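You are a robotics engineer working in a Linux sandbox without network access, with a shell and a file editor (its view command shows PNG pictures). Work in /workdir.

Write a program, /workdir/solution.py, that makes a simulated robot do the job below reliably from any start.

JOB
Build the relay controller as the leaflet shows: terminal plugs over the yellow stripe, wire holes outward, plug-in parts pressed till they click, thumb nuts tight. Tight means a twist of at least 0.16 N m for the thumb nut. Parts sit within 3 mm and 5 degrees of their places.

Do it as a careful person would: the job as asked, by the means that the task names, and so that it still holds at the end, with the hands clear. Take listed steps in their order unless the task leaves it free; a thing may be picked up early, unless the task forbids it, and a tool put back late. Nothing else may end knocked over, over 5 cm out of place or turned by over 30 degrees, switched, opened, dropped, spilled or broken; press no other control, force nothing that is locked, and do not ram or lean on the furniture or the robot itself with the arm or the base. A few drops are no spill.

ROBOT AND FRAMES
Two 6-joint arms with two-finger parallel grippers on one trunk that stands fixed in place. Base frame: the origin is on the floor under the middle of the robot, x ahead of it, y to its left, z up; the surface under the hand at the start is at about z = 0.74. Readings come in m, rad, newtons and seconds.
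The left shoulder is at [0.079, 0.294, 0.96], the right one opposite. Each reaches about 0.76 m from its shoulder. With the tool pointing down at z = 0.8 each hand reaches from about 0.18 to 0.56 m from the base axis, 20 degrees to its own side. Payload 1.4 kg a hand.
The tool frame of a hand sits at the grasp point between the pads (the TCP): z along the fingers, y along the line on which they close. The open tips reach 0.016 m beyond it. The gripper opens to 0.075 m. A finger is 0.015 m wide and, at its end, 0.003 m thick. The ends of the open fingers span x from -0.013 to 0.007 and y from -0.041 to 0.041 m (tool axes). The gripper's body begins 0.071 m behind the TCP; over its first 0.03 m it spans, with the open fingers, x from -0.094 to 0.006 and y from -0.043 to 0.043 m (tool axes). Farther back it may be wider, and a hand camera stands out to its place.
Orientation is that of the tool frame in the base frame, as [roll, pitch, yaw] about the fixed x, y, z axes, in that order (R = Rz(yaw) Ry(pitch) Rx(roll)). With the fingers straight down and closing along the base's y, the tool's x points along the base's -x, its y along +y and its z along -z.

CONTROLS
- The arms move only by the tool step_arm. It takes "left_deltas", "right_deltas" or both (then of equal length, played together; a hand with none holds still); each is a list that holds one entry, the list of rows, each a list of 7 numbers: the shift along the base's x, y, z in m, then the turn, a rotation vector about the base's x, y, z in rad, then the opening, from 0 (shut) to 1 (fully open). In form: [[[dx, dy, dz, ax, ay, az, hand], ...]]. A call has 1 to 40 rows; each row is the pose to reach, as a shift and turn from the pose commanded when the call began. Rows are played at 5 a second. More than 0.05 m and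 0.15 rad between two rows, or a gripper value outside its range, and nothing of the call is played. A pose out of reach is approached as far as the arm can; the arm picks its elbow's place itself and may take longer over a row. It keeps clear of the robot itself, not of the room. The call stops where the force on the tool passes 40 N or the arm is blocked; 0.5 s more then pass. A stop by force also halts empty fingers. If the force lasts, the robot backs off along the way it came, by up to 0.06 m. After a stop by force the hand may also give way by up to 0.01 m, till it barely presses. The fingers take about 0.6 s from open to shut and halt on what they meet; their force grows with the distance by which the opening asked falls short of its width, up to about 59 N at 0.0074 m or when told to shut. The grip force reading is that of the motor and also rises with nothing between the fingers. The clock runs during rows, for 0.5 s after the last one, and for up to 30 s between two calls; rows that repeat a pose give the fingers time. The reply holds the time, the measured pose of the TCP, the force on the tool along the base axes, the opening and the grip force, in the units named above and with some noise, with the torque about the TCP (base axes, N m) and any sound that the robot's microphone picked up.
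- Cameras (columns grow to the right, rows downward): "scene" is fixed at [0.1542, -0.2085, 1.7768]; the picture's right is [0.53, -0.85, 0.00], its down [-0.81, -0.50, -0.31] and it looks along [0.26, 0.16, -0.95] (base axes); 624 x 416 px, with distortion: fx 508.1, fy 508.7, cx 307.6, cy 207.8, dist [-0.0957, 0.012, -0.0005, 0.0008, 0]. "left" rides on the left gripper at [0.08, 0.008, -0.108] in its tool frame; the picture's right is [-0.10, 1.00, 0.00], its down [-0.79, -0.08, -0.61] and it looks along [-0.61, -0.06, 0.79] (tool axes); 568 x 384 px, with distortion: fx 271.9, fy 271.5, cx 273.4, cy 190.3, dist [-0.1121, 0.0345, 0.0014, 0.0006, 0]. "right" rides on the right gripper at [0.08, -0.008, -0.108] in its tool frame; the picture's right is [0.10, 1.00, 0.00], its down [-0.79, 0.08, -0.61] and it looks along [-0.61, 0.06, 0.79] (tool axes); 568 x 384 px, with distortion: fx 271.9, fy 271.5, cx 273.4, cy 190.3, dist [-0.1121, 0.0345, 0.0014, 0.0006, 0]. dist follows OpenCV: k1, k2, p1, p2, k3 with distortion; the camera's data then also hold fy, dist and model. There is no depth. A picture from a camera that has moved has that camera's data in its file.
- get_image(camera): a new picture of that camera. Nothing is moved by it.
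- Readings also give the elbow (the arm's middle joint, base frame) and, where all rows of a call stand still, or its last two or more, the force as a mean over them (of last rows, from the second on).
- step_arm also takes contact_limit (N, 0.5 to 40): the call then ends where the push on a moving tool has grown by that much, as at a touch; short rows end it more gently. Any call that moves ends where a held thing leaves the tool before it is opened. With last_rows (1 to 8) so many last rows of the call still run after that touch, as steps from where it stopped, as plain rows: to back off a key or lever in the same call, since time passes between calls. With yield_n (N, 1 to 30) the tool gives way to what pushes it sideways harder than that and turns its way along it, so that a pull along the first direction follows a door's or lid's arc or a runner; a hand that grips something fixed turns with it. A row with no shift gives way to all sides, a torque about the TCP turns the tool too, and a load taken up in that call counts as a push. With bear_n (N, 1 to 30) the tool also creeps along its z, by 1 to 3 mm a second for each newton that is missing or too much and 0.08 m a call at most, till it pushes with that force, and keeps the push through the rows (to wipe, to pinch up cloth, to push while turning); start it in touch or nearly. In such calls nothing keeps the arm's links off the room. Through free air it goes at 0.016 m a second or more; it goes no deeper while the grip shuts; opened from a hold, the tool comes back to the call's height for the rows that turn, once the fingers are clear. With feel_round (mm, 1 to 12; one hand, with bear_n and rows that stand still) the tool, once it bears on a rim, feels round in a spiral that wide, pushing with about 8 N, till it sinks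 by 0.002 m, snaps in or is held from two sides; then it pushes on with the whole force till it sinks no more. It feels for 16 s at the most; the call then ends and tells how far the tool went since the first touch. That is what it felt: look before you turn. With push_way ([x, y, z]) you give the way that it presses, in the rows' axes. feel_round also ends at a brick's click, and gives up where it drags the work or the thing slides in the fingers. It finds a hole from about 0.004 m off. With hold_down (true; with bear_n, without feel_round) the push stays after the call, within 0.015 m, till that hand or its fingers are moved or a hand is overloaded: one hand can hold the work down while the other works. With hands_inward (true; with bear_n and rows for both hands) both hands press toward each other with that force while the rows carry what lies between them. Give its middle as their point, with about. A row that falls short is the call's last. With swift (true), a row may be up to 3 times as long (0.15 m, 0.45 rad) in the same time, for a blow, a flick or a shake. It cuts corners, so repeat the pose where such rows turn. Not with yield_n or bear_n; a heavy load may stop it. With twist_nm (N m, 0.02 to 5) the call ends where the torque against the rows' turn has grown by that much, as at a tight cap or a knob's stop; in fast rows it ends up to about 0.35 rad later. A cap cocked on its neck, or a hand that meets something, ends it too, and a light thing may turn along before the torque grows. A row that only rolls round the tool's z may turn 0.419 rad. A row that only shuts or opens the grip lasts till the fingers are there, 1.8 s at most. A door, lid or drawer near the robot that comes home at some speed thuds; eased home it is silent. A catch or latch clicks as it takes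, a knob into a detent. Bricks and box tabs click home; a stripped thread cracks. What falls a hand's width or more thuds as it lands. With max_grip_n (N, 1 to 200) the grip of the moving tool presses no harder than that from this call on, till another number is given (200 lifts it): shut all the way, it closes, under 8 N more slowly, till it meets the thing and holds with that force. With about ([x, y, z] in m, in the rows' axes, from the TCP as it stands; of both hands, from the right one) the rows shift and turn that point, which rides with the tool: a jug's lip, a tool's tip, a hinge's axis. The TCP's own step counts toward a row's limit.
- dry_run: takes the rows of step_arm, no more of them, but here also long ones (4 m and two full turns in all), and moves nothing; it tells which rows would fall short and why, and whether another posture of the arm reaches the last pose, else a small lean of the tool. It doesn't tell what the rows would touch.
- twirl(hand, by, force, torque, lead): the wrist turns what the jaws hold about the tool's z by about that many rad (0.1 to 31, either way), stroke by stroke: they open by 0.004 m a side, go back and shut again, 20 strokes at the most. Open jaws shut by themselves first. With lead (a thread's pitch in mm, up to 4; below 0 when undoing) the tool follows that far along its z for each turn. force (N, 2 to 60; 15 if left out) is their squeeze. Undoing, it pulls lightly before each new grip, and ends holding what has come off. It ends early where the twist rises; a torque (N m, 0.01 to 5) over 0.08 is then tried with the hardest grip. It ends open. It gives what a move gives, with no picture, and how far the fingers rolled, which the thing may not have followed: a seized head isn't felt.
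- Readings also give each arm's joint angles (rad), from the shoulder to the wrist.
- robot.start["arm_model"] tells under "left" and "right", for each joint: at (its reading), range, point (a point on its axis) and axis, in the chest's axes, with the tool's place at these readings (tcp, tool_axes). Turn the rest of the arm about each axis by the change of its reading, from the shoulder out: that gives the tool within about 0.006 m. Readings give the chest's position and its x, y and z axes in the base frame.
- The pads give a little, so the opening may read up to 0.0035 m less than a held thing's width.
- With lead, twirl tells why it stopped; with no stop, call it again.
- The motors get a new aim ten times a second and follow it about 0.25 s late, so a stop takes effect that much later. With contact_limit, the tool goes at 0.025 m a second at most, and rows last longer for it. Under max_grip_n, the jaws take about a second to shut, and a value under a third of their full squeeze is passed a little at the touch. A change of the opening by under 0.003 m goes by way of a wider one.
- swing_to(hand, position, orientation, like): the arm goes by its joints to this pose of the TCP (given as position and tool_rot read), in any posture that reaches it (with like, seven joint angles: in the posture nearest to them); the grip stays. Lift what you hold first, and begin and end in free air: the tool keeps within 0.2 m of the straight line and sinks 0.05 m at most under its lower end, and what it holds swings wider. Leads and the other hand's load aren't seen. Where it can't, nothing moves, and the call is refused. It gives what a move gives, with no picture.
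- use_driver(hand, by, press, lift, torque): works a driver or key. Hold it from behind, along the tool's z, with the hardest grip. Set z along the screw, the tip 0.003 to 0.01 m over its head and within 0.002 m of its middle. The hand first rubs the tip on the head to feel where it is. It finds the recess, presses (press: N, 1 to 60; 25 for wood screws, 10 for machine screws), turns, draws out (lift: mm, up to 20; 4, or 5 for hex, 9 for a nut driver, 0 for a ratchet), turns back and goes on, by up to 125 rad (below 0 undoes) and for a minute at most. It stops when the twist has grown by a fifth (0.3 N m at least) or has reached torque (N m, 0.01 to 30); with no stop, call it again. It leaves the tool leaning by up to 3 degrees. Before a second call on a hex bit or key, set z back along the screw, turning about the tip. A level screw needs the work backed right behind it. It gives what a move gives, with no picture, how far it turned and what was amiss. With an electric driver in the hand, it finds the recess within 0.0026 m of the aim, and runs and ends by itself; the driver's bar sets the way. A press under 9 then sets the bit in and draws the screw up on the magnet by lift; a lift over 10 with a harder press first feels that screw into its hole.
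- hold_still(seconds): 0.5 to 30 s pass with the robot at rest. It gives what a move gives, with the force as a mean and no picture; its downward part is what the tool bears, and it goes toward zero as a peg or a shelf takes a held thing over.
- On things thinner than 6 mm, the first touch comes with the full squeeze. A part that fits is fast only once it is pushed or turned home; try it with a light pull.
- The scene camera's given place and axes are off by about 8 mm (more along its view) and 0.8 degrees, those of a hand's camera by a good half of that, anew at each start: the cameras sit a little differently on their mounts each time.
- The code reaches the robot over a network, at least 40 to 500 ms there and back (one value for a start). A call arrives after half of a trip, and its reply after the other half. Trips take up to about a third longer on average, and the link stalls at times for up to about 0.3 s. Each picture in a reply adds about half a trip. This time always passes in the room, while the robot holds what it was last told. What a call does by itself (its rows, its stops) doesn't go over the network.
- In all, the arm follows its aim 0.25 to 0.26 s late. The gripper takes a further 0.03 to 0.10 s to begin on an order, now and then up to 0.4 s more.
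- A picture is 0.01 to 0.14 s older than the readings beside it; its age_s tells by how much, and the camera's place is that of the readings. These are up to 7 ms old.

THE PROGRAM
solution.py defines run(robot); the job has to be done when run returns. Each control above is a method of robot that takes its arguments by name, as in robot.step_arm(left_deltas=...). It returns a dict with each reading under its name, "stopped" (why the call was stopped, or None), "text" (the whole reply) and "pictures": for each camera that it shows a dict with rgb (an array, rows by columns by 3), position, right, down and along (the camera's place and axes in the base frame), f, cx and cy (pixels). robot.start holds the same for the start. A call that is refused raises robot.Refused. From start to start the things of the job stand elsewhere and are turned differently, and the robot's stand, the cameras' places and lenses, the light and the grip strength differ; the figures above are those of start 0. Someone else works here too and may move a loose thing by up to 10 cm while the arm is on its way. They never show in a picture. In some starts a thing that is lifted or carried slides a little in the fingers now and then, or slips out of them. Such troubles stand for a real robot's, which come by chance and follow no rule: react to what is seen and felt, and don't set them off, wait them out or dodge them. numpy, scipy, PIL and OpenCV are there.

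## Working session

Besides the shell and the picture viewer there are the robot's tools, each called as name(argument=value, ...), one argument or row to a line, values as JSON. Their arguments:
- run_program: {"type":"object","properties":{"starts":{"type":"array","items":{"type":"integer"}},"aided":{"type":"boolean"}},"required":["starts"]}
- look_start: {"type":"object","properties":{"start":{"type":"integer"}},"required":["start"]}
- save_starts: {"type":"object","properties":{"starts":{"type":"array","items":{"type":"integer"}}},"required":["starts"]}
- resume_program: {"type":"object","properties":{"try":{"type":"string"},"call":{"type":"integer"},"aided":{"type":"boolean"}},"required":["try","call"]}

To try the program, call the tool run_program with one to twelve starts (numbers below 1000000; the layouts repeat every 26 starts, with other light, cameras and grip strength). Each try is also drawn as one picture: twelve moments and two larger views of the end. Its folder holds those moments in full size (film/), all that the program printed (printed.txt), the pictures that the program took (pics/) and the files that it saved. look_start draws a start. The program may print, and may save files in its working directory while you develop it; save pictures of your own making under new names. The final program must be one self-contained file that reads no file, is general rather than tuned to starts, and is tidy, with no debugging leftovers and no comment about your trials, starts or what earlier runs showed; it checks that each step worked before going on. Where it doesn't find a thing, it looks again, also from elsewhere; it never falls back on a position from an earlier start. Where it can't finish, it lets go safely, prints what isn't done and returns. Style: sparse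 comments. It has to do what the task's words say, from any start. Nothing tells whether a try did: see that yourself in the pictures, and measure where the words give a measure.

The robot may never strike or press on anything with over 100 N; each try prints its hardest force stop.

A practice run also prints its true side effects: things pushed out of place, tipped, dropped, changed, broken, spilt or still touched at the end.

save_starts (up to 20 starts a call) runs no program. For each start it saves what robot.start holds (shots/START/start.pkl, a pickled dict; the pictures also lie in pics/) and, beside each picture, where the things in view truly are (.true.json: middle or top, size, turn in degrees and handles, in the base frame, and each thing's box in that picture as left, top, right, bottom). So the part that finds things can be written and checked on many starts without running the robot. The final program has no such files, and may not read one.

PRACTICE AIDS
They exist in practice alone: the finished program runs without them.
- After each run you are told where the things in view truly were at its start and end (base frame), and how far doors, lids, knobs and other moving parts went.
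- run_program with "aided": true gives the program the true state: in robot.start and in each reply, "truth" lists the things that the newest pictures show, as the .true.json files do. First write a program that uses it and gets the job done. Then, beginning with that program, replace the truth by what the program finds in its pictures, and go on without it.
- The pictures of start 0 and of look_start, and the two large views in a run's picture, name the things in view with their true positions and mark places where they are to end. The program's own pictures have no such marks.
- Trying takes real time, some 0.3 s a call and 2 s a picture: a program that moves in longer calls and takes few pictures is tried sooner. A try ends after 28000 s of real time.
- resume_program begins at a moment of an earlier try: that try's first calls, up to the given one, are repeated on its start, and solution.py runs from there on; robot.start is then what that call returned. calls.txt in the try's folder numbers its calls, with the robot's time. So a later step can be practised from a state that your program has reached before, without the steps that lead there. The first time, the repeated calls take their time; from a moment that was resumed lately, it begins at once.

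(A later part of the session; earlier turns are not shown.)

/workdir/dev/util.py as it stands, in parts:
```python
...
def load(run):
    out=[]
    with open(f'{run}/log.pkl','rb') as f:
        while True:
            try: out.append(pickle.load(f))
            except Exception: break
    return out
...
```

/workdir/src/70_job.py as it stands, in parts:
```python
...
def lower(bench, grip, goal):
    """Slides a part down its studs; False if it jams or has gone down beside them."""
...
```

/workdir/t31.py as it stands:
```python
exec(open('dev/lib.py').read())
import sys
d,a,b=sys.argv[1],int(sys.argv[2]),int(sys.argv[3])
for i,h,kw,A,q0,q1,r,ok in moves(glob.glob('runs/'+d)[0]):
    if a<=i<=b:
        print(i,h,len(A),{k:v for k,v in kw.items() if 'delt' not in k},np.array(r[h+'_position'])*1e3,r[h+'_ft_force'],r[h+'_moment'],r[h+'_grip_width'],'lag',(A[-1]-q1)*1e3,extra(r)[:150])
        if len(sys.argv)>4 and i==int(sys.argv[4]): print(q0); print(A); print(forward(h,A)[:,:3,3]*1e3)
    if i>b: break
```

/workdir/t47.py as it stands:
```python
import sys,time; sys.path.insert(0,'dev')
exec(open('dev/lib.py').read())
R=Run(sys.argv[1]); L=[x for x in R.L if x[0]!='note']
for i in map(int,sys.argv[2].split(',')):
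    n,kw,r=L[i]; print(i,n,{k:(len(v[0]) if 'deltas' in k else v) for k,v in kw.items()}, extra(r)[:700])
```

View /workdir/runs/021_start197/film.png

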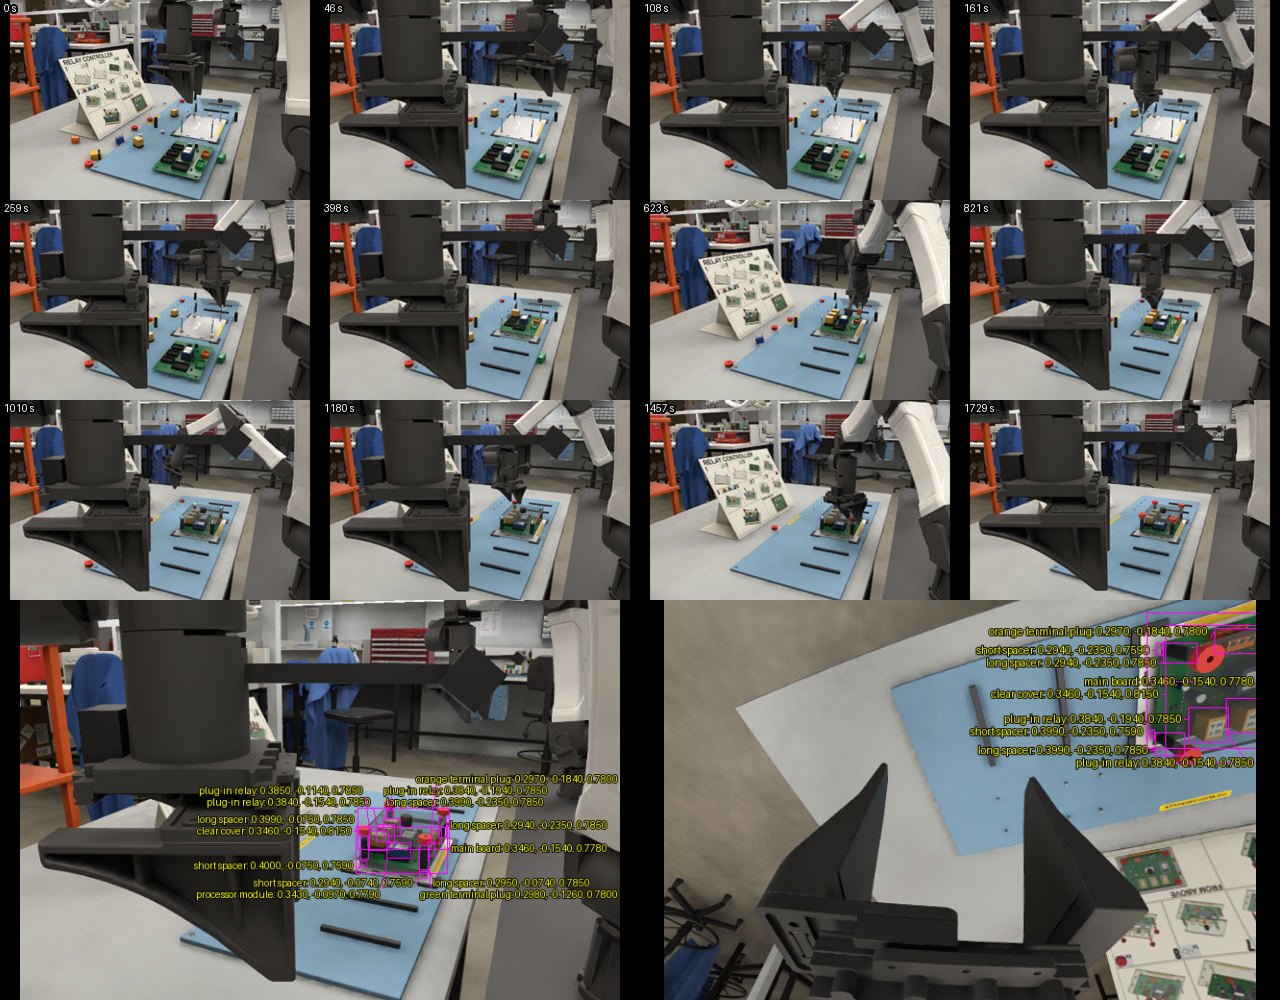

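```bash
cd /workdir; grep -E "====|MISHAP|CUT|sought|goal|gripped| set " runs/021_start189/trace.txt | cut -c1-230 | head -150
```

```text
  62   78.2 072 ==== short spacer right 0.156 0.011 <123.0 -118.0 0.0 | -0.0 -0.0 139.0> <123.0 -118.0 18.0 | -180.0 -0.0 94.0>
  71   90.5 078 gripped 11.800 12.800
  72   90.5 084 goal <52.5 -80.0 5.0 | 0.0 0.0 150.0> 0.091 <42.0 -248.0 0.0 | 0.0 -0.0 -75.0> 4.181
  93  113.2 108 ==== short spacer right 0.312 0.011 <196.8 -36.0 0.0 | -0.0 -0.0 -27.8> <196.8 -36.0 18.0 | 180.0 0.0 92.2>
 103  126.1 114 gripped 11.500 12.800
 104  126.1 121 goal <52.5 80.0 5.0 | 0.0 0.0 180.0> 0.140 <42.0 -248.0 0.0 | -0.0 0.0 90.0> 4.232
 125  155.3 145 ==== short spacer left 1.056 0.007 <-114.6 -15.9 -8.0 | 0.0 -0.0 -172.9> <-113.9 -15.6 10.0 | 180.0 -5.0 -157.9>
 138  173.5 154 gripped 11.800 12.800
 139  173.5 161 goal <-52.5 80.0 5.0 | 0.0 0.0 -150.0> 0.224 <42.0 240.0 0.0 | 0.0 0.0 45.0> 4.340
 162  201.7 187 ==== short spacer right 11.360 0.011 <231.2 -61.2 -1.6 | 7.5 -90.0 0.0> <216.1 -61.8 13.0 | 166.8 42.1 155.4>
 172  213.5 192 gripped 0.000 12.800
 172  213.5 192 MISHAP the short spacer isn't in the fingers
 188  226.5 215 sought short spacer [0.2 -0.1 -0.0] 4 <238.0 -62.0 -1.6 | 0.0 -90.0 73.5>
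 194  233.4 221 ==== short spacer right 10.010 0.011 <238.5 -62.7 -1.6 | 0.0 -90.0 74.9> <234.6 -77.0 10.0 | 180.0 40.0 -105.1>
 202  242.2 227 gripped 11.100 12.800
 203  242.2 231 goal None inf <42.5 -246.3 0.8 | -0.1 -10.0 75.0> 8.417
 207  248.4 235 set [-0.1 0.5 3.2 0.1 0.1 -0.0]
 215  259.2 244 ==== short spacer right 0.191 0.011 <43.7 -245.9 0.0 | 0.0 -0.0 141.3> <43.7 -245.9 18.0 | -180.0 -0.0 81.3>
 224  269.1 250 gripped 11.300 12.800
 225  269.1 255 goal <-52.5 -80.0 5.0 | 0.0 0.0 -75.0> 0.149 <42.0 -248.0 0.0 | 0.0 -0.0 -60.0> 4.243
 246  297.3 278 ==== board right 0.258 0.011 <-51.6 259.9 7.8 | 0.1 -0.1 -16.9> <-57.4 261.6 31.8 | 179.9 0.1 163.1>
 254  309.5 284 gripped 39.600 38.000
 255  309.5 288 goal <0.0 0.0 17.0 | 0.0 0.0 0.0> 0.116 <-15.0 245.0 7.8 | -0.0 0.0 -15.0> 4.585
 274  331.4 308 ==== relay right 0.601 0.011 <144.5 104.8 0.0 | -0.0 -0.0 -108.4> <143.0 105.3 29.9 | -180.0 10.0 161.6>
 284  344.4 313 gripped 27.200 28.100
 285  344.4 320 goal <38.0 -40.0 21.6 | 0.0 0.0 0.0> 0.261 <42.0 -248.0 0.0 | 0.0 0.0 180.0> 4.265
 301  368.2 337 ==== relay left 1.854 0.011 <95.9 367.8 0.0 | -0.0 -0.0 -93.4> <92.8 368.0 29.5 | -180.0 20.0 176.6>
 313  384.9 346 gripped 27.200 28.100
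 314  384.9 351 goal <38.0 40.0 21.6 | 0.0 0.0 180.0> 1.492 <-22.0 152.0 0.0 | 0.0 0.0 180.0> 4.548
 330  409.2 368 ==== relay left 9.888 0.011 <53.1 405.1 2.0 | 90.0 -0.0 162.9> <59.3 425.2 11.0 | 180.0 -0.0 -107.1>
 339  419.9 373 gripped 27.200 28.100
 340  419.9 379 goal None inf <-29.5 235.0 10.1 | 90.0 -0.0 150.0> 9.837
 344  424.5 382 set [-1.7 2.3 -0.3 0.1 0.2 0.2]
 353  434.0 392 ==== relay left 6.043 0.007 <-32.7 235.5 10.1 | 90.0 0.0 149.4> <-19.1 258.6 20.2 | -180.0 -40.0 -120.6>
 361  445.6 398 gripped 27.200 28.100
 362  445.6 402 goal <38.0 0.0 21.6 | 0.0 0.0 0.0> 4.007 <113.1 121.5 0.6 | 5.0 -0.0 30.0> 6.331
 384  477.9 425 ==== orange plug left 1.948 0.011 <142.1 346.2 0.0 | 0.0 -0.0 -130.7> <143.6 348.0 25.7 | -180.0 -15.0 -130.7>
 393  491.2 430 gripped 23.000 23.800
 394  491.2 436 goal <-49.5 -30.0 21.6 | 0.0 0.0 0.0> 1.365 <-22.0 152.0 0.0 | 0.0 0.0 -135.0> 4.470
 414  523.8 457 ==== green plug right 1.695 0.011 <88.2 280.9 0.0 | 0.0 0.0 -161.8> <88.6 279.4 25.9 | 180.0 -10.0 108.2>
 425  540.8 465 gripped 13.900 14.800
 426  540.8 469 goal <-49.5 28.0 21.6 | 0.0 0.0 0.0> 0.309 <42.0 -248.0 0.0 | -0.0 0.0 165.0> 4.319
 442  566.6 486 ==== processor module left 1.119 0.011 <121.9 188.4 0.0 | -0.0 0.0 -26.4> <119.8 189.5 24.7 | -180.0 15.0 153.6>
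 454  584.7 495 gripped 25.100 25.800
 455  584.7 500 goal <-4.0 57.0 21.6 | 0.0 0.0 0.0> 0.848 <-22.0 152.0 0.0 | 0.0 0.0 -45.0> 4.435
 477  614.2 523 ==== long spacer right 0.159 0.011 <113.6 -82.2 0.0 | -0.0 -0.0 107.4> <113.6 -82.2 34.0 | 180.0 -0.0 107.4>
 489  630.8 531 gripped 11.300 12.800
 490  630.8 536 goal <52.5 -80.0 18.6 | 0.0 0.0 105.0> 0.094 <42.0 -248.0 0.0 | -0.0 -0.0 90.0> 4.179
 514  660.1 561 ==== long spacer right 0.213 0.011 <99.7 -372.7 0.0 | 0.0 -0.0 99.5> <99.7 -372.7 34.0 | -180.0 -0.0 54.5>
 523  672.8 566 gripped 11.100 12.800
 524  672.8 571 goal <-52.5 -80.0 18.6 | 0.0 0.0 -90.0> 0.131 <42.0 -248.0 0.0 | -0.0 0.0 -90.0> 4.221
 544  700.7 592 ==== long spacer right 0.526 0.011 <-111.0 -127.3 -8.0 | 0.0 -0.0 5.7> <-110.4 -126.8 26.0 | -180.0 -5.0 -144.3>
 552  712.0 597 gripped 11.300 12.800
 553  712.0 601 goal <-52.5 80.0 18.6 | 0.0 0.0 -60.0> 0.160 <42.0 -248.0 0.0 | 0.0 0.0 -120.0> 4.242
 573  739.0 622 ==== long spacer right 0.525 0.011 <193.0 49.8 0.0 | 0.0 -0.0 -128.7> <193.0 49.0 34.0 | -180.0 -5.0 96.3>
 581  752.0 627 gripped 11.100 12.800
 582  752.0 631 goal <52.5 80.0 18.6 | 0.0 0.0 -105.0> 0.163 <42.0 -248.0 0.0 | 0.0 0.0 -150.0> 4.247
 608  784.6 658 ==== cover right 0.203 0.011 <-58.7 -302.3 8.6 | 5.1 -0.3 5.8> <-58.6 -304.1 29.5 | 179.7 -5.1 95.9>
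 617  795.5 663 gripped 20.900 22.000
 618  795.5 669 goal <0.0 0.0 56.6 | 0.0 0.0 180.0> 0.088 <-15.0 -245.0 4.8 | 0.0 0.0 150.0> 4.177
 636  818.6 687 ==== thumb nut right 1.275 0.011 <215.5 -108.5 -6.9 | 0.0 -14.8 -158.7> <219.0 -108.9 15.0 | -169.6 -4.4 64.5>
 644  828.0 692 gripped 21.300 23.600
 645  828.0 696 goal <-52.5 -80.0 59.6 | 0.0 0.0 -75.0> 0.361 <-22.0 -152.0 0.0 | 0.0 -0.0 -90.0> 4.322
 722  985.3 777 ==== thumb nut right 5.328 0.007 <-120.2 -53.6 -8.0 | 0.0 -0.0 13.4> <-120.6 -54.3 12.2 | -180.0 5.0 -121.6>
 724  988.2 777 CUT None ; short by 0.006 m and 0.0 rad) right joints allow a turn about the tool's z of: [2.618, -0.698] chest position: [-0.0002, -0.0, 0.9601] chest axes: [[1.0, 0.0, 0.0], [0.0, 1.0, 0.0], [0.0, 0.0, 1.0]]
 724  988.2 777 MISHAP the right arm was held up: out of reach
 733 1001.5 788 ==== thumb nut left 5.886 0.011 <250.2 234.2 -8.0 | 0.0 -0.0 -80.7> <246.7 235.6 10.6 | -180.0 25.0 159.3>
 747 1021.9 796 gripped 22.500 23.600
 748 1021.9 803 goal None inf <-22.0 152.0 0.4 | 0.0 -0.0 -150.0> 4.727
 752 1027.6 806 set [-0.7 0.3 0.5 0.2 -0.1 -0.0]
 761 1040.5 817 ==== thumb nut right 0.166 0.011 <-21.6 151.4 0.0 | 0.0 -0.0 86.4> <-21.6 151.4 18.5 | -180.0 0.0 -78.6>
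 773 1057.3 825 gripped 21.600 23.600
 774 1057.3 830 goal <52.5 -80.0 59.6 | 0.0 0.0 -90.0> 0.091 <-22.0 -248.0 0.0 | 0.0 0.0 45.0> 4.201
 845 1202.3 903 ==== thumb nut right 7.265 0.007 <-120.2 -53.2 -8.0 | -0.0 -0.0 87.7> <-120.7 -53.9 12.2 | 180.0 5.0 -122.3>
 847 1205.4 903 CUT None ; short by 0.006 m and 0.0 rad) right joints allow a turn about the tool's z of: [2.618, -0.698] chest position: [-0.0002, -0.0, 0.9601] chest axes: [[1.0, 0.0, 0.0], [0.0, 1.0, 0.0], [0.0, 0.0, 1.0]]
 847 1205.4 903 MISHAP the right arm was held up: out of reach
 862 1224.9 921 ==== thumb nut right 8.067 0.007 <-120.5 -53.6 -8.0 | 0.0 -0.0 9.6> <-120.5 -53.6 10.5 | -180.0 0.0 -95.4>
 865 1224.9 921 MISHAP the trunk is in the right arm's way
 878 1243.9 937 ==== thumb nut left 7.012 0.007 <-120.4 -53.7 -8.0 | 0.0 -0.0 -31.8> <-120.3 -51.4 10.3 | 180.0 15.0 88.2>
 883 1254.4 937 CUT None t_elbow: [0.11, -0.3372, 1.2209] left joints allow a turn about the tool's z of: [0.349, -2.443] chest position: [-0.0002, -0.0, 0.9601] chest axes: [[1.0, 0.0, 0.0], [0.0, 1.0, 0.0], [0.0, 0.0, 1.0]]
 883 1254.4 937 MISHAP the left arm was held up: out of reach
 891 1264.0 948 CUT None ght_elbow: [0.109, -0.337, 1.2208] left joints allow a turn about the tool's z of: [0.0, -2.094] chest position: [-0.0002, -0.0, 0.9601] chest axes: [[1.0, 0.0, 0.0], [0.0, 1.0, 0.0], [0.0, 0.0, 1.0]]
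 891 1264.0 948 MISHAP the left arm was held up: out of reach
 891 1264.0 948 ==== thumb nut left 27.594 0.011 <-124.0 -57.7 3.8 | -133.1 -90.0 0.0> <-119.2 -49.1 19.1 | -165.0 0.0 -133.1>
 902 1279.3 957 gripped 0.300 23.600
 902 1279.3 957 MISHAP the thumb nut isn't in the fingers
 922 1299.7 982 sought thumb nut [-0.1 -0.1 0.0] 4 <207.8 172.4 3.8 | 180.0 -90.0 -35.7> <-108.0 -67.0 -8.0 | 0.0 -0.0 147.9>
 928 1307.4 988 ==== thumb nut right 5.400 0.003 <-107.8 -67.2 -8.0 | 0.0 -0.0 -95.3> <-107.8 -67.2 17.0 | -180.0 0.0 99.7>
 937 1317.7 993 gripped 9.500 23.600
 937 1317.7 993 MISHAP the thumb nut isn't in the fingers
 957 1338.1 1017 sought thumb nut [-0.1 -0.1 -0.0] 4 <207.8 172.4 3.8 | 180.0 -90.0 -35.7> <-110.2 -67.0 3.8 | -0.0 -90.0 -175.0>
 969 1361.3 1030 ==== thumb nut right 23.647 0.011 <208.2 173.3 3.8 | 0.0 -90.0 142.4> <215.3 161.8 24.7 | 157.3 -33.1 123.3>
 978 1377.1 1035 gripped 0.100 23.600
 978 1377.1 1035 MISHAP the thumb nut isn't in the fingers
 996 1399.5 1057 sought thumb nut [0.2 0.2 0.0] 4 <-110.2 -67.0 3.8 | -0.0 -90.0 -175.0> <231.5 215.4 6.0 | 180.0 -0.0 167.6>
1012 1420.0 1073 ==== thumb nut left 26.867 0.007 <-110.1 -67.3 3.8 | 180.0 -90.0 4.2> <-103.4 -63.0 18.6 | -180.0 25.0 94.2>
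1023 1437.2 1082 gripped 13.400 14.000
1024 1437.2 1086 goal None inf <-26.9 243.1 11.8 | -135.0 -90.0 0.0> 19.036
1028 1442.9 1089 set [-2.4 1.5 0.3 0.1 0.3 0.0]
1037 1453.6 1099 ==== thumb nut left 8.117 0.011 <-27.1 244.2 11.8 | -0.0 -90.0 -133.9> <-16.5 255.2 20.2 | -180.0 -40.0 -133.9>
1047 1466.7 1104 gripped 21.400 23.600
1048 1466.7 1110 goal None inf <-22.5 152.3 3.6 | 0.0 -5.0 150.0> 8.082
1052 1473.5 1113 set [-0.6 0.3 -0.6 -0.1 0.1 0.1]
1062 1487.6 1124 ==== thumb nut right 0.195 0.011 <-21.7 150.4 0.0 | 0.0 -0.0 -113.6> <-21.7 150.4 18.5 | 180.0 -0.0 -83.6>
1075 1508.3 1132 gripped 22.300 23.600
1076 1508.3 1139 goal <-52.5 80.0 59.6 | 0.0 0.0 180.0> 0.119 <-22.0 -248.0 0.0 | -0.0 -0.0 60.0> 4.231
1147 1654.1 1211 ==== thumb nut right 29.435 0.011 <231.9 215.9 6.0 | 180.0 -0.0 32.7> <226.5 212.5 9.6 | -180.0 45.0 -147.3>
1157 1667.2 1216 gripped 22.800 23.600
1158 1667.2 1222 goal None inf <115.8 113.1 12.8 | -180.0 85.0 -75.0> 20.764
1162 1674.6 1226 set [0.1 0.1 0.8 -0.0 0.1 -0.1]
1171 1686.8 1236 ==== thumb nut left 8.455 0.011 <111.5 112.7 10.6 | -0.0 -89.4 -74.1> <107.0 128.4 21.6 | -180.0 49.4 105.9>
1183 1706.7 1244 gripped 21.100 23.600
1184 1706.7 1249 goal None inf <-21.4 152.6 0.3 | -0.0 -5.0 45.0> 5.797
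1188 1714.4 1252 set [-0.3 0.8 -2.3 -0.2 0.2 -0.1]
1197 1723.8 1262 ==== thumb nut right 0.216 0.011 <-21.6 152.9 0.0 | 0.0 -0.0 -155.0> <-21.6 152.9 18.5 | 180.0 -0.0 -80.0>
1209 1740.9 1270 gripped 21.100 23.600
1210 1740.9 1275 goal <52.5 80.0 59.6 | 0.0 0.0 45.0> 0.139 <-22.0 -248.0 0.0 | 0.0 0.0 45.0> 4.252
```

```bash
cd /workdir; grep -B12 -A6 "left the tool" runs/021_start191/trace.txt | cut -c1-260 | head -60; for d in runs/021_*; do echo $d $(python3 - <<EOF
import pickle,collections
f=open('$d/log.pkl','rb');c=collections.Counter()
while True:
    try: n,k,r=pickle.load(f)
    except EOFError: break
    if n=='note': continue
    for l in r.get('text','').lower().splitlines():
        if l.startswith('heard'): c[l]+=1
print(dict(c))
EOF
); done
```

```text
 348  442.4 388 over [-0.2 -0.1 5.6 -0.1 0.2 -0.1]
 349  444.5 388 dive 0 [0.0 0.0] [0.0 0.0] [-0.5 -1.4 -6.4]
 350  447.3 388 press 10 [-0.6 -1.1 -0.7 -0.4 -0.1 -0.1] heard: snap
 359  457.8 399 inspect green plug 2 1.158 0.223 <200.6 261.5 0.0 | -0.0 0.0 -164.7>
 359  457.8 399 ==== green plug left 0.754 0.011 <200.6 261.5 0.0 | -0.0 0.0 -164.7> <200.6 261.5 26.0 | -180.0 0.0 -74.7>
 362  459.8 402 track 0.893 1.304 [0.4 0.1 -0.2 -0.0 0.0 0.0]
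 363  461.5 402 down [0.3 1.3 -0.4]
 364  461.5 404 track 0.863 1.306 [-0.5 0.5 -0.8 -0.0 0.0 -0.0]
 364  461.5 404 miss [1.0 0.8 -1.4]
 368  467.4 404 gripped 13.900 14.800
 369  467.4 410 sense 0.865 1.144 True [0.5 0.1 -0.5 -0.0 0.1 0.1] <198.7 260.5 0.0 | -0.0 -0.0 -164.7>
 369  467.4 410 goal <-49.5 28.0 21.6 | 0.0 0.0 0.0> 0.173 <-22.0 248.0 0.0 | -0.0 -0.0 30.0> 4.273
 371  470.6 410 CUT stopped in row 11 (left hand): the held thing left the tool; the commanded pose is now the measured one .9601] chest axes: [[1.0, -0.0001, 0.0], [0.0001, 1.0, -0.0001], [0.0, 0.0001, 1.0]] heard: thud stopped in row 11 (left hand): the held
 371  470.6 410 MISHAP the left arm was held up: stopped in row 11 (left hand): the held thing left the tool; the commanded pose is now the measured one
 385  485.4 426 sought green plug [0.1 0.2 0.1] 4 <180.6 226.9 0.0 | 0.0 -0.0 -179.1>
 391  494.1 433 inspect green plug 2 1.200 0.200 <180.5 226.8 0.0 | 0.0 -0.0 -179.2>
 391  494.1 433 ==== green plug left 2.187 0.011 <180.5 226.8 0.0 | 0.0 -0.0 -179.2> <180.5 224.4 25.7 | 180.0 15.0 -89.2>
 394  497.2 436 track 0.871 1.264 [-0.6 0.8 -0.5 -0.0 0.0 0.6]
 395  499.0 436 down [-0.1 1.0 -1.2]
 396  499.0 438 track 0.871 1.269 [0.2 0.5 -0.6 -0.0 0.0 -0.1]
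runs/021_start182 {'heard: snap': 6}
runs/021_start184 {'heard: snap': 6}
runs/021_start185 {'heard: snap': 6}
runs/021_start188 {'heard: snap': 6}
runs/021_start189 {'heard: snap': 6}
runs/021_start191 {'heard: snap': 6, 'heard: thud': 1}
runs/021_start194 {'heard: snap': 6}
runs/021_start195 {'heard: snap': 6}
runs/021_start197 {'heard: snap': 6}
runs/021_start198 {'heard: snap': 6}
runs/021_start199 {'heard: snap': 6}
runs/021_start202 {'heard: snap': 6}
```

```bash
cd /workdir; awk '$1>=862 && $1<=960' runs/021_start189/trace.txt | cut -c1-200; python3 t47.py 021_start189 724,883,891 | cut -c1-900
```

```text
 862 1224.9 921 inspect thumb nut 4 0.471 0.368 <-120.5 -53.6 -8.0 | 0.0 -0.0 9.6>
 862 1224.9 921 ==== thumb nut right 8.067 0.007 <-120.5 -53.6 -8.0 | 0.0 -0.0 9.6> <-120.5 -53.6 10.5 | -180.0 0.0 -95.4>
 865 1224.9 921 MISHAP the trunk is in the right arm's way
 872 1232.5 931 inspect thumb nut 2 0.209 0.179 <-120.3 -53.6 -8.0 | 0.0 -0.0 -99.8>
 875 1237.7 934 inspect thumb nut 3 0.342 0.298 <-120.4 -53.7 -8.0 | 0.0 -0.0 -50.1>
 878 1243.9 937 inspect thumb nut 4 0.476 0.372 <-120.4 -53.7 -8.0 | 0.0 -0.0 -31.8>
 878 1243.9 937 ==== thumb nut left 7.012 0.007 <-120.4 -53.7 -8.0 | 0.0 -0.0 -31.8> <-120.3 -51.4 10.3 | 180.0 15.0 88.2>
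 883 1254.4 937 CUT None t_elbow: [0.11, -0.3372, 1.2209] left joints allow a turn about the tool's z of: [0.349, -2.443] chest position: [-0.0002, -0.0, 0.9601] chest axes: [[1.0, 0.0, 0.0], [0.0, 1.
 883 1254.4 937 MISHAP the left arm was held up: out of reach
 891 1264.0 948 CUT None ght_elbow: [0.109, -0.337, 1.2208] left joints allow a turn about the tool's z of: [0.0, -2.094] chest position: [-0.0002, -0.0, 0.9601] chest axes: [[1.0, 0.0, 0.0], [0.0, 1.
 891 1264.0 948 MISHAP the left arm was held up: out of reach
 891 1264.0 948 inspect thumb nut 1 0.903 0.619 <-124.0 -57.7 3.8 | -133.1 -90.0 0.0>
 891 1264.0 948 ==== thumb nut left 27.594 0.011 <-124.0 -57.7 3.8 | -133.1 -90.0 0.0> <-119.2 -49.1 19.1 | -165.0 0.0 -133.1>
 896 1270.9 955 track 0.699 0.163 [-1.3 -1.2 -0.5 -0.0 0.0 -5.1]
 897 1273.3 955 down [0.1 0.2 -0.9]
 898 1273.3 957 track 0.450 0.000 [0.0 0.0 0.0 0.0 0.0 0.0]
 898 1273.3 957 miss [2.0 0.6 0.1]
 902 1279.3 957 gripped 0.300 23.600
 902 1279.3 957 MISHAP the thumb nut isn't in the fingers
 922 1299.7 982 sought thumb nut [-0.1 -0.1 0.0] 4 <207.8 172.4 3.8 | 180.0 -90.0 -35.7> <-108.0 -67.0 -8.0 | 0.0 -0.0 147.9>
 928 1307.4 988 inspect thumb nut 2 1.029 0.570 <-107.8 -67.2 -8.0 | 0.0 -0.0 -95.3>
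 928 1307.4 988 ==== thumb nut right 5.400 0.003 <-107.8 -67.2 -8.0 | 0.0 -0.0 -95.3> <-107.8 -67.2 17.0 | -180.0 0.0 99.7>
 931 1310.4 991 track 0.461 1.133 [-0.8 -0.2 -0.1 0.0 -0.0 0.0]
 932 1312.1 991 down [-0.4 0.2 -0.4]
 933 1312.1 993 track 0.494 0.319 [1.6 -2.4 -0.1 0.0 0.0 -0.7]
 933 1312.1 993 miss [2.7 -2.2 0.0]
 934 1313.5 993 miss [0.6 -2.3 0.8]
 937 1317.7 993 gripped 9.500 23.600
 937 1317.7 993 MISHAP the thumb nut isn't in the fingers
 957 1338.1 1017 sought thumb nut [-0.1 -0.1 -0.0] 4 <207.8 172.4 3.8 | 180.0 -90.0 -35.7> <-110.2 -67.0 3.8 | -0.0 -90.0 -175.0>
724 step_arm {'right_deltas': 9} right hand out of reach, approached as far as the arm can: row 8 (row 8: the arm would meet the robot's body; short by 0.006 m and 0.0 rad)
883 step_arm {'left_deltas': 27} left hand out of reach, approached as far as the arm can: row 26 (row 26: the arm would meet the robot's body; short by 0.009 m and 0.0 rad)
891 step_arm {'left_deltas': 21} left hand out of reach, approached as far as the arm can: row 11 (row 11: the arm would meet the robot's body; short by 0.001 m and 0.105 rad)
```

```bash
cd /workdir; python3 t31.py 021_start189 876 940 | cut -c1-200; cat t32.py
```

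```text
877 right 25 {} [326.4 -89.5 871.6] [-0.6, -1.2, 1.5] [0.05, 0.01, 0.08] 0.075 lag [ -4.03  10.36  14.77 -11.92  -3.84   9.62] 
880 right 11 {} [ 270.2 -471.4  978.4] [-2.2, 2.5, -4.3] [-0.06, -0.02, -0.05] 0.075 lag [ -1.78 -18.25  -7.09   8.28   8.3   -7.28] 
883 left 27 {} [ 224.9 -208.9  819. ] [1.2, -6.0, 1.0] [0.1, 0.01, 0.02] 0.0375 lag [   1.38    6.33  118.72 -105.01   -5.08    4.17] left hand out of reach, approached as far as the arm can: row 26 (
884 left 4 {} [ 235.5 -205.2  812.8] [0.8, -4.1, 1.5] [0.07, -0.07, 0.07] 0.0375 lag [  4.    15.31 -39.25  19.9   -2.21  -0.54] 
886 left 2 {} [ 238.  -212.5  842.6] [-0.8, 1.2, 0.6] [0.01, 0.03, 0.02] 0.0375 lag [ -1.51 -14.26  -1.22   1.42   0.35   0.42] 
888 left 10 {} [ 228.6 -159.9  839.6] [0.3, -1.0, 2.0] [0.07, -0.02, 0.03] 0.0745 lag [  4.01  13.05  26.04 -21.97  -8.4    3.76] 
891 left 21 {} [ 215.6 -127.3  838.5] [-1.5, 7.2, 0.4] [-0.08, 0.05, -0.05] 0.0745 lag [  -71.7     12.88     7.67    -0.88   445.21 -1398.54] left hand out of reach, approached as far as the arm can:
892 left 2 {} [ 224.3 -126.2  834.5] [-5.2, 10.7, 0.1] [-0.05, -0.05, 0.06] 0.0745 lag [ 9.72  2.36 -8.58  1.51 -6.34 12.83] 
895 left 17 {} [ 227.8 -207.8  807.8] [1.3, -0.9, 2.2] [0.03, 0.06, -0.04] 0.0461 lag [-2.48 20.33  8.18 -6.94  2.77 -1.59] 
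897 left 8 {} [ 225.9 -207.6  770.3] [-0.1, -1.2, 1.5] [0.03, -0.03, 0.05] 0.0461 lag [ 4.53 13.99  6.44 -6.98 -5.96  5.75] 
899 left 4 {'max_grip_n': 6} [ 224.  -207.7  769.7] [1.1, -2.1, -0.3] [0.03, 0.01, -0.02] 0.0272 lag [  3.21   6.27 -13.52  11.1   -0.8   -0.29] 
900 left 4 {'max_grip_n': 6} [ 225.3 -209.7  771.5] [-2.1, 4.1, 0.4] [-0.04, -0.08, 0.01] 0.0003 lag [-1.78  1.41  2.73  4.99  1.98  0.43] 
901 left 4 {'max_grip_n': 6} [ 225.3 -209.9  771.6] [0.0, 0.5, 1.0] [0.0, 0.0, 0.0] 0.0003 lag [ 0.13  0.09 -1.09  0.46 -0.21  0.08] 
902 left 4 {'max_grip_n': 45} [ 225.3 -209.9  771.6] [0.1, 1.3, -0.5] [0.04, 0.05, -0.01] 0.0003 lag [0. 0. 0. 0. 0. 0.] 
903 left 2 {} [ 225.2 -209.9  771.7] [0.1, -0.5, 0.8] [-0.05, -0.03, -0.02] 0.0123 lag [ 0.1   0.16 -0.09 -0.08 -0.02  0.1 ] 
904 left 1 {} [ 224.4 -206.6  781.1] [-0.5, 0.7, -2.3] [-0.06, -0.03, -0.02] 0.0123 lag [ -0.18 -22.76 -11.87   5.76  -0.67  -0.27] 
905 left 2 {} [ 237.1 -209.   784.9] [-2.8, 0.4, 0.1] [0.0, -0.05, 0.05] 0.0123 lag [ 4.85 17.85 -8.   10.49 -6.02  2.21] 
907 left 3 {} [ 237.2 -207.9  833.3] [0.5, 1.0, -1.9] [-0.09, -0.03, -0.01] 0.0123 lag [ -0.97 -12.49 -13.84   8.1   -0.03  -0.98] 
909 left 8 {} [ 225.4 -160.4  872.9] [-1.1, 5.2, -1.9] [-0.07, 0.07, 0.03] 0.075 lag [-5.69 11.98 -8.34  8.98  9.57  3.08] 
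912 left 23 {} [269.9 470.6 980.7] [3.6, 1.1, 2.9] [0.01, 0.11, 0.09] 0.075 lag [  1.92 -12.28  12.85  -9.48  -4.28   1.41] 
915 right 7 {} [ 291.8 -284.9  867.4] [-0.2, -0.7, 2.4] [-0.03, 0.06, 0.05] 0.075 lag [ 6.97 17.84  2.38 -4.85  3.86 10.81] 
918 right 5 {} [ 313.7 -170.9  867.7] [-4.7, -1.8, 0.0] [0.01, 0.0, 0.05] 0.075 lag [  5.61  14.03 -11.48  -2.98   2.63   9.81] 
921 right 8 {} [ 287.3 -232.   871.9] [3.8, 0.7, 1.4] [0.01, 0.1, 0.04] 0.075 lag [ -5.63 -13.93  10.55  -8.83  -1.04  -6.35] 
924 right 7 {} [ 212.8 -115.5  832.1] [-2.3, -3.6, -0.2] [0.01, -0.05, -0.01] 0.075 lag [  6.1   11.86 -15.84   8.84   4.6   -6.78] 
927 right 18 {} [ 339.6 -338.1  830.3] [-0.5, 1.4, 2.0] [0.01, 0.08, 0.05] 0.075 lag [-4.9   9.67  8.82 -8.77 10.12  7.76] 
930 right 9 {} [ 235.2 -218.   787.3] [0.4, -1.9, 2.9] [0.03, 0.08, 0.02] 0.0293 lag [ 3.5   9.01  7.65 -5.29 -9.33  1.56] 
932 right 4 {} [ 235.9 -218.6  766. ] [0.8, 0.2, 3.0] [0.04, 0.03, -0.03] 0.0293 lag [-0.44 15.5   6.24 -3.9  -4.36 -4.35] 
934 right 3 {} [ 235.3 -220.2  764.9] [-2.8, 0.1, 1.4] [0.04, -0.03, -0.04] 0.0293 lag [ -6.98   7.36 -10.17   4.74   0.81  -3.47] 
935 right 4 {'max_grip_n': 6} [ 236.8 -218.7  766.7] [-0.5, -1.6, 4.4] [-0.05, -0.08, 0.0] 0.0185 lag [-3.8   5.05  5.66 -7.69 -2.46 -1.82] 
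936 right 4 {'max_grip_n': 6} [ 236.9 -218.5  767.2] [1.4, -1.3, 2.0] [-0.03, -0.08, 0.0] 0.0181 lag [-0.49  4.18 -0.87 -0.32 -0.96 -0.49] 
937 right 4 {'max_grip_n': 45} [ 242.2 -216.1  772.9] [-2.8, -1.3, 12.1] [-0.14, 0.11, 0.01] 0.0095 lag [  3.19  22.61   8.77 -12.28 -11.35  -1.08] 
938 right 2 {} [ 242.6 -216.2  773.3] [1.0, -0.4, 0.1] [0.02, 0.0, -0.03] 0.0216 lag [ 1.46  2.13  0.03 -0.16 -1.01  0.46] 
939 right 3 {} [ 242.3 -216.6  816.1] [-0.2, -0.6, -3.0] [0.03, -0.09, 0.02] 0.0216 lag [  2.8  -13.21  -9.84   7.95  -0.53   1.28] 
940 right 2 {} [ 254.6 -216.1  815.2] [-4.2, 0.9, -0.7] [-0.01, 0.02, -0.05] 0.0216 lag [-7.41  2.58 -3.88 -5.74  1.6  -9.57] 
import cv2,sys,glob,numpy as np
d=sys.argv[1]; ims=[]
for k in sys.argv[2].split(','):
    f=glob.glob(f'runs/{d}/pics/{int(k):03d}_*.png')[0]; im=cv2.imread(f)
    if len(sys.argv)>3:
        x0,y0,x1,y1=map(int,sys.argv[3].split(',')); im=im[y0:y1,x0:x1]
    s=850/im.shape[1]; im=cv2.resize(im,None,fx=s,fy=s,interpolation=cv2.INTER_CUBIC); im=np.uint8(255*(im/255)**.75)
    cv2.putText(im,k,(5,20),0,.7,(0,255,255),2); ims.append(im)
if len(ims)%2 and len(ims)>1: ims.append(0*ims[0])
cv2.imwrite('v/a.png',np.vstack([np.hstack(ims[i:i+2]) for i in range(0,len(ims),2)]))
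```

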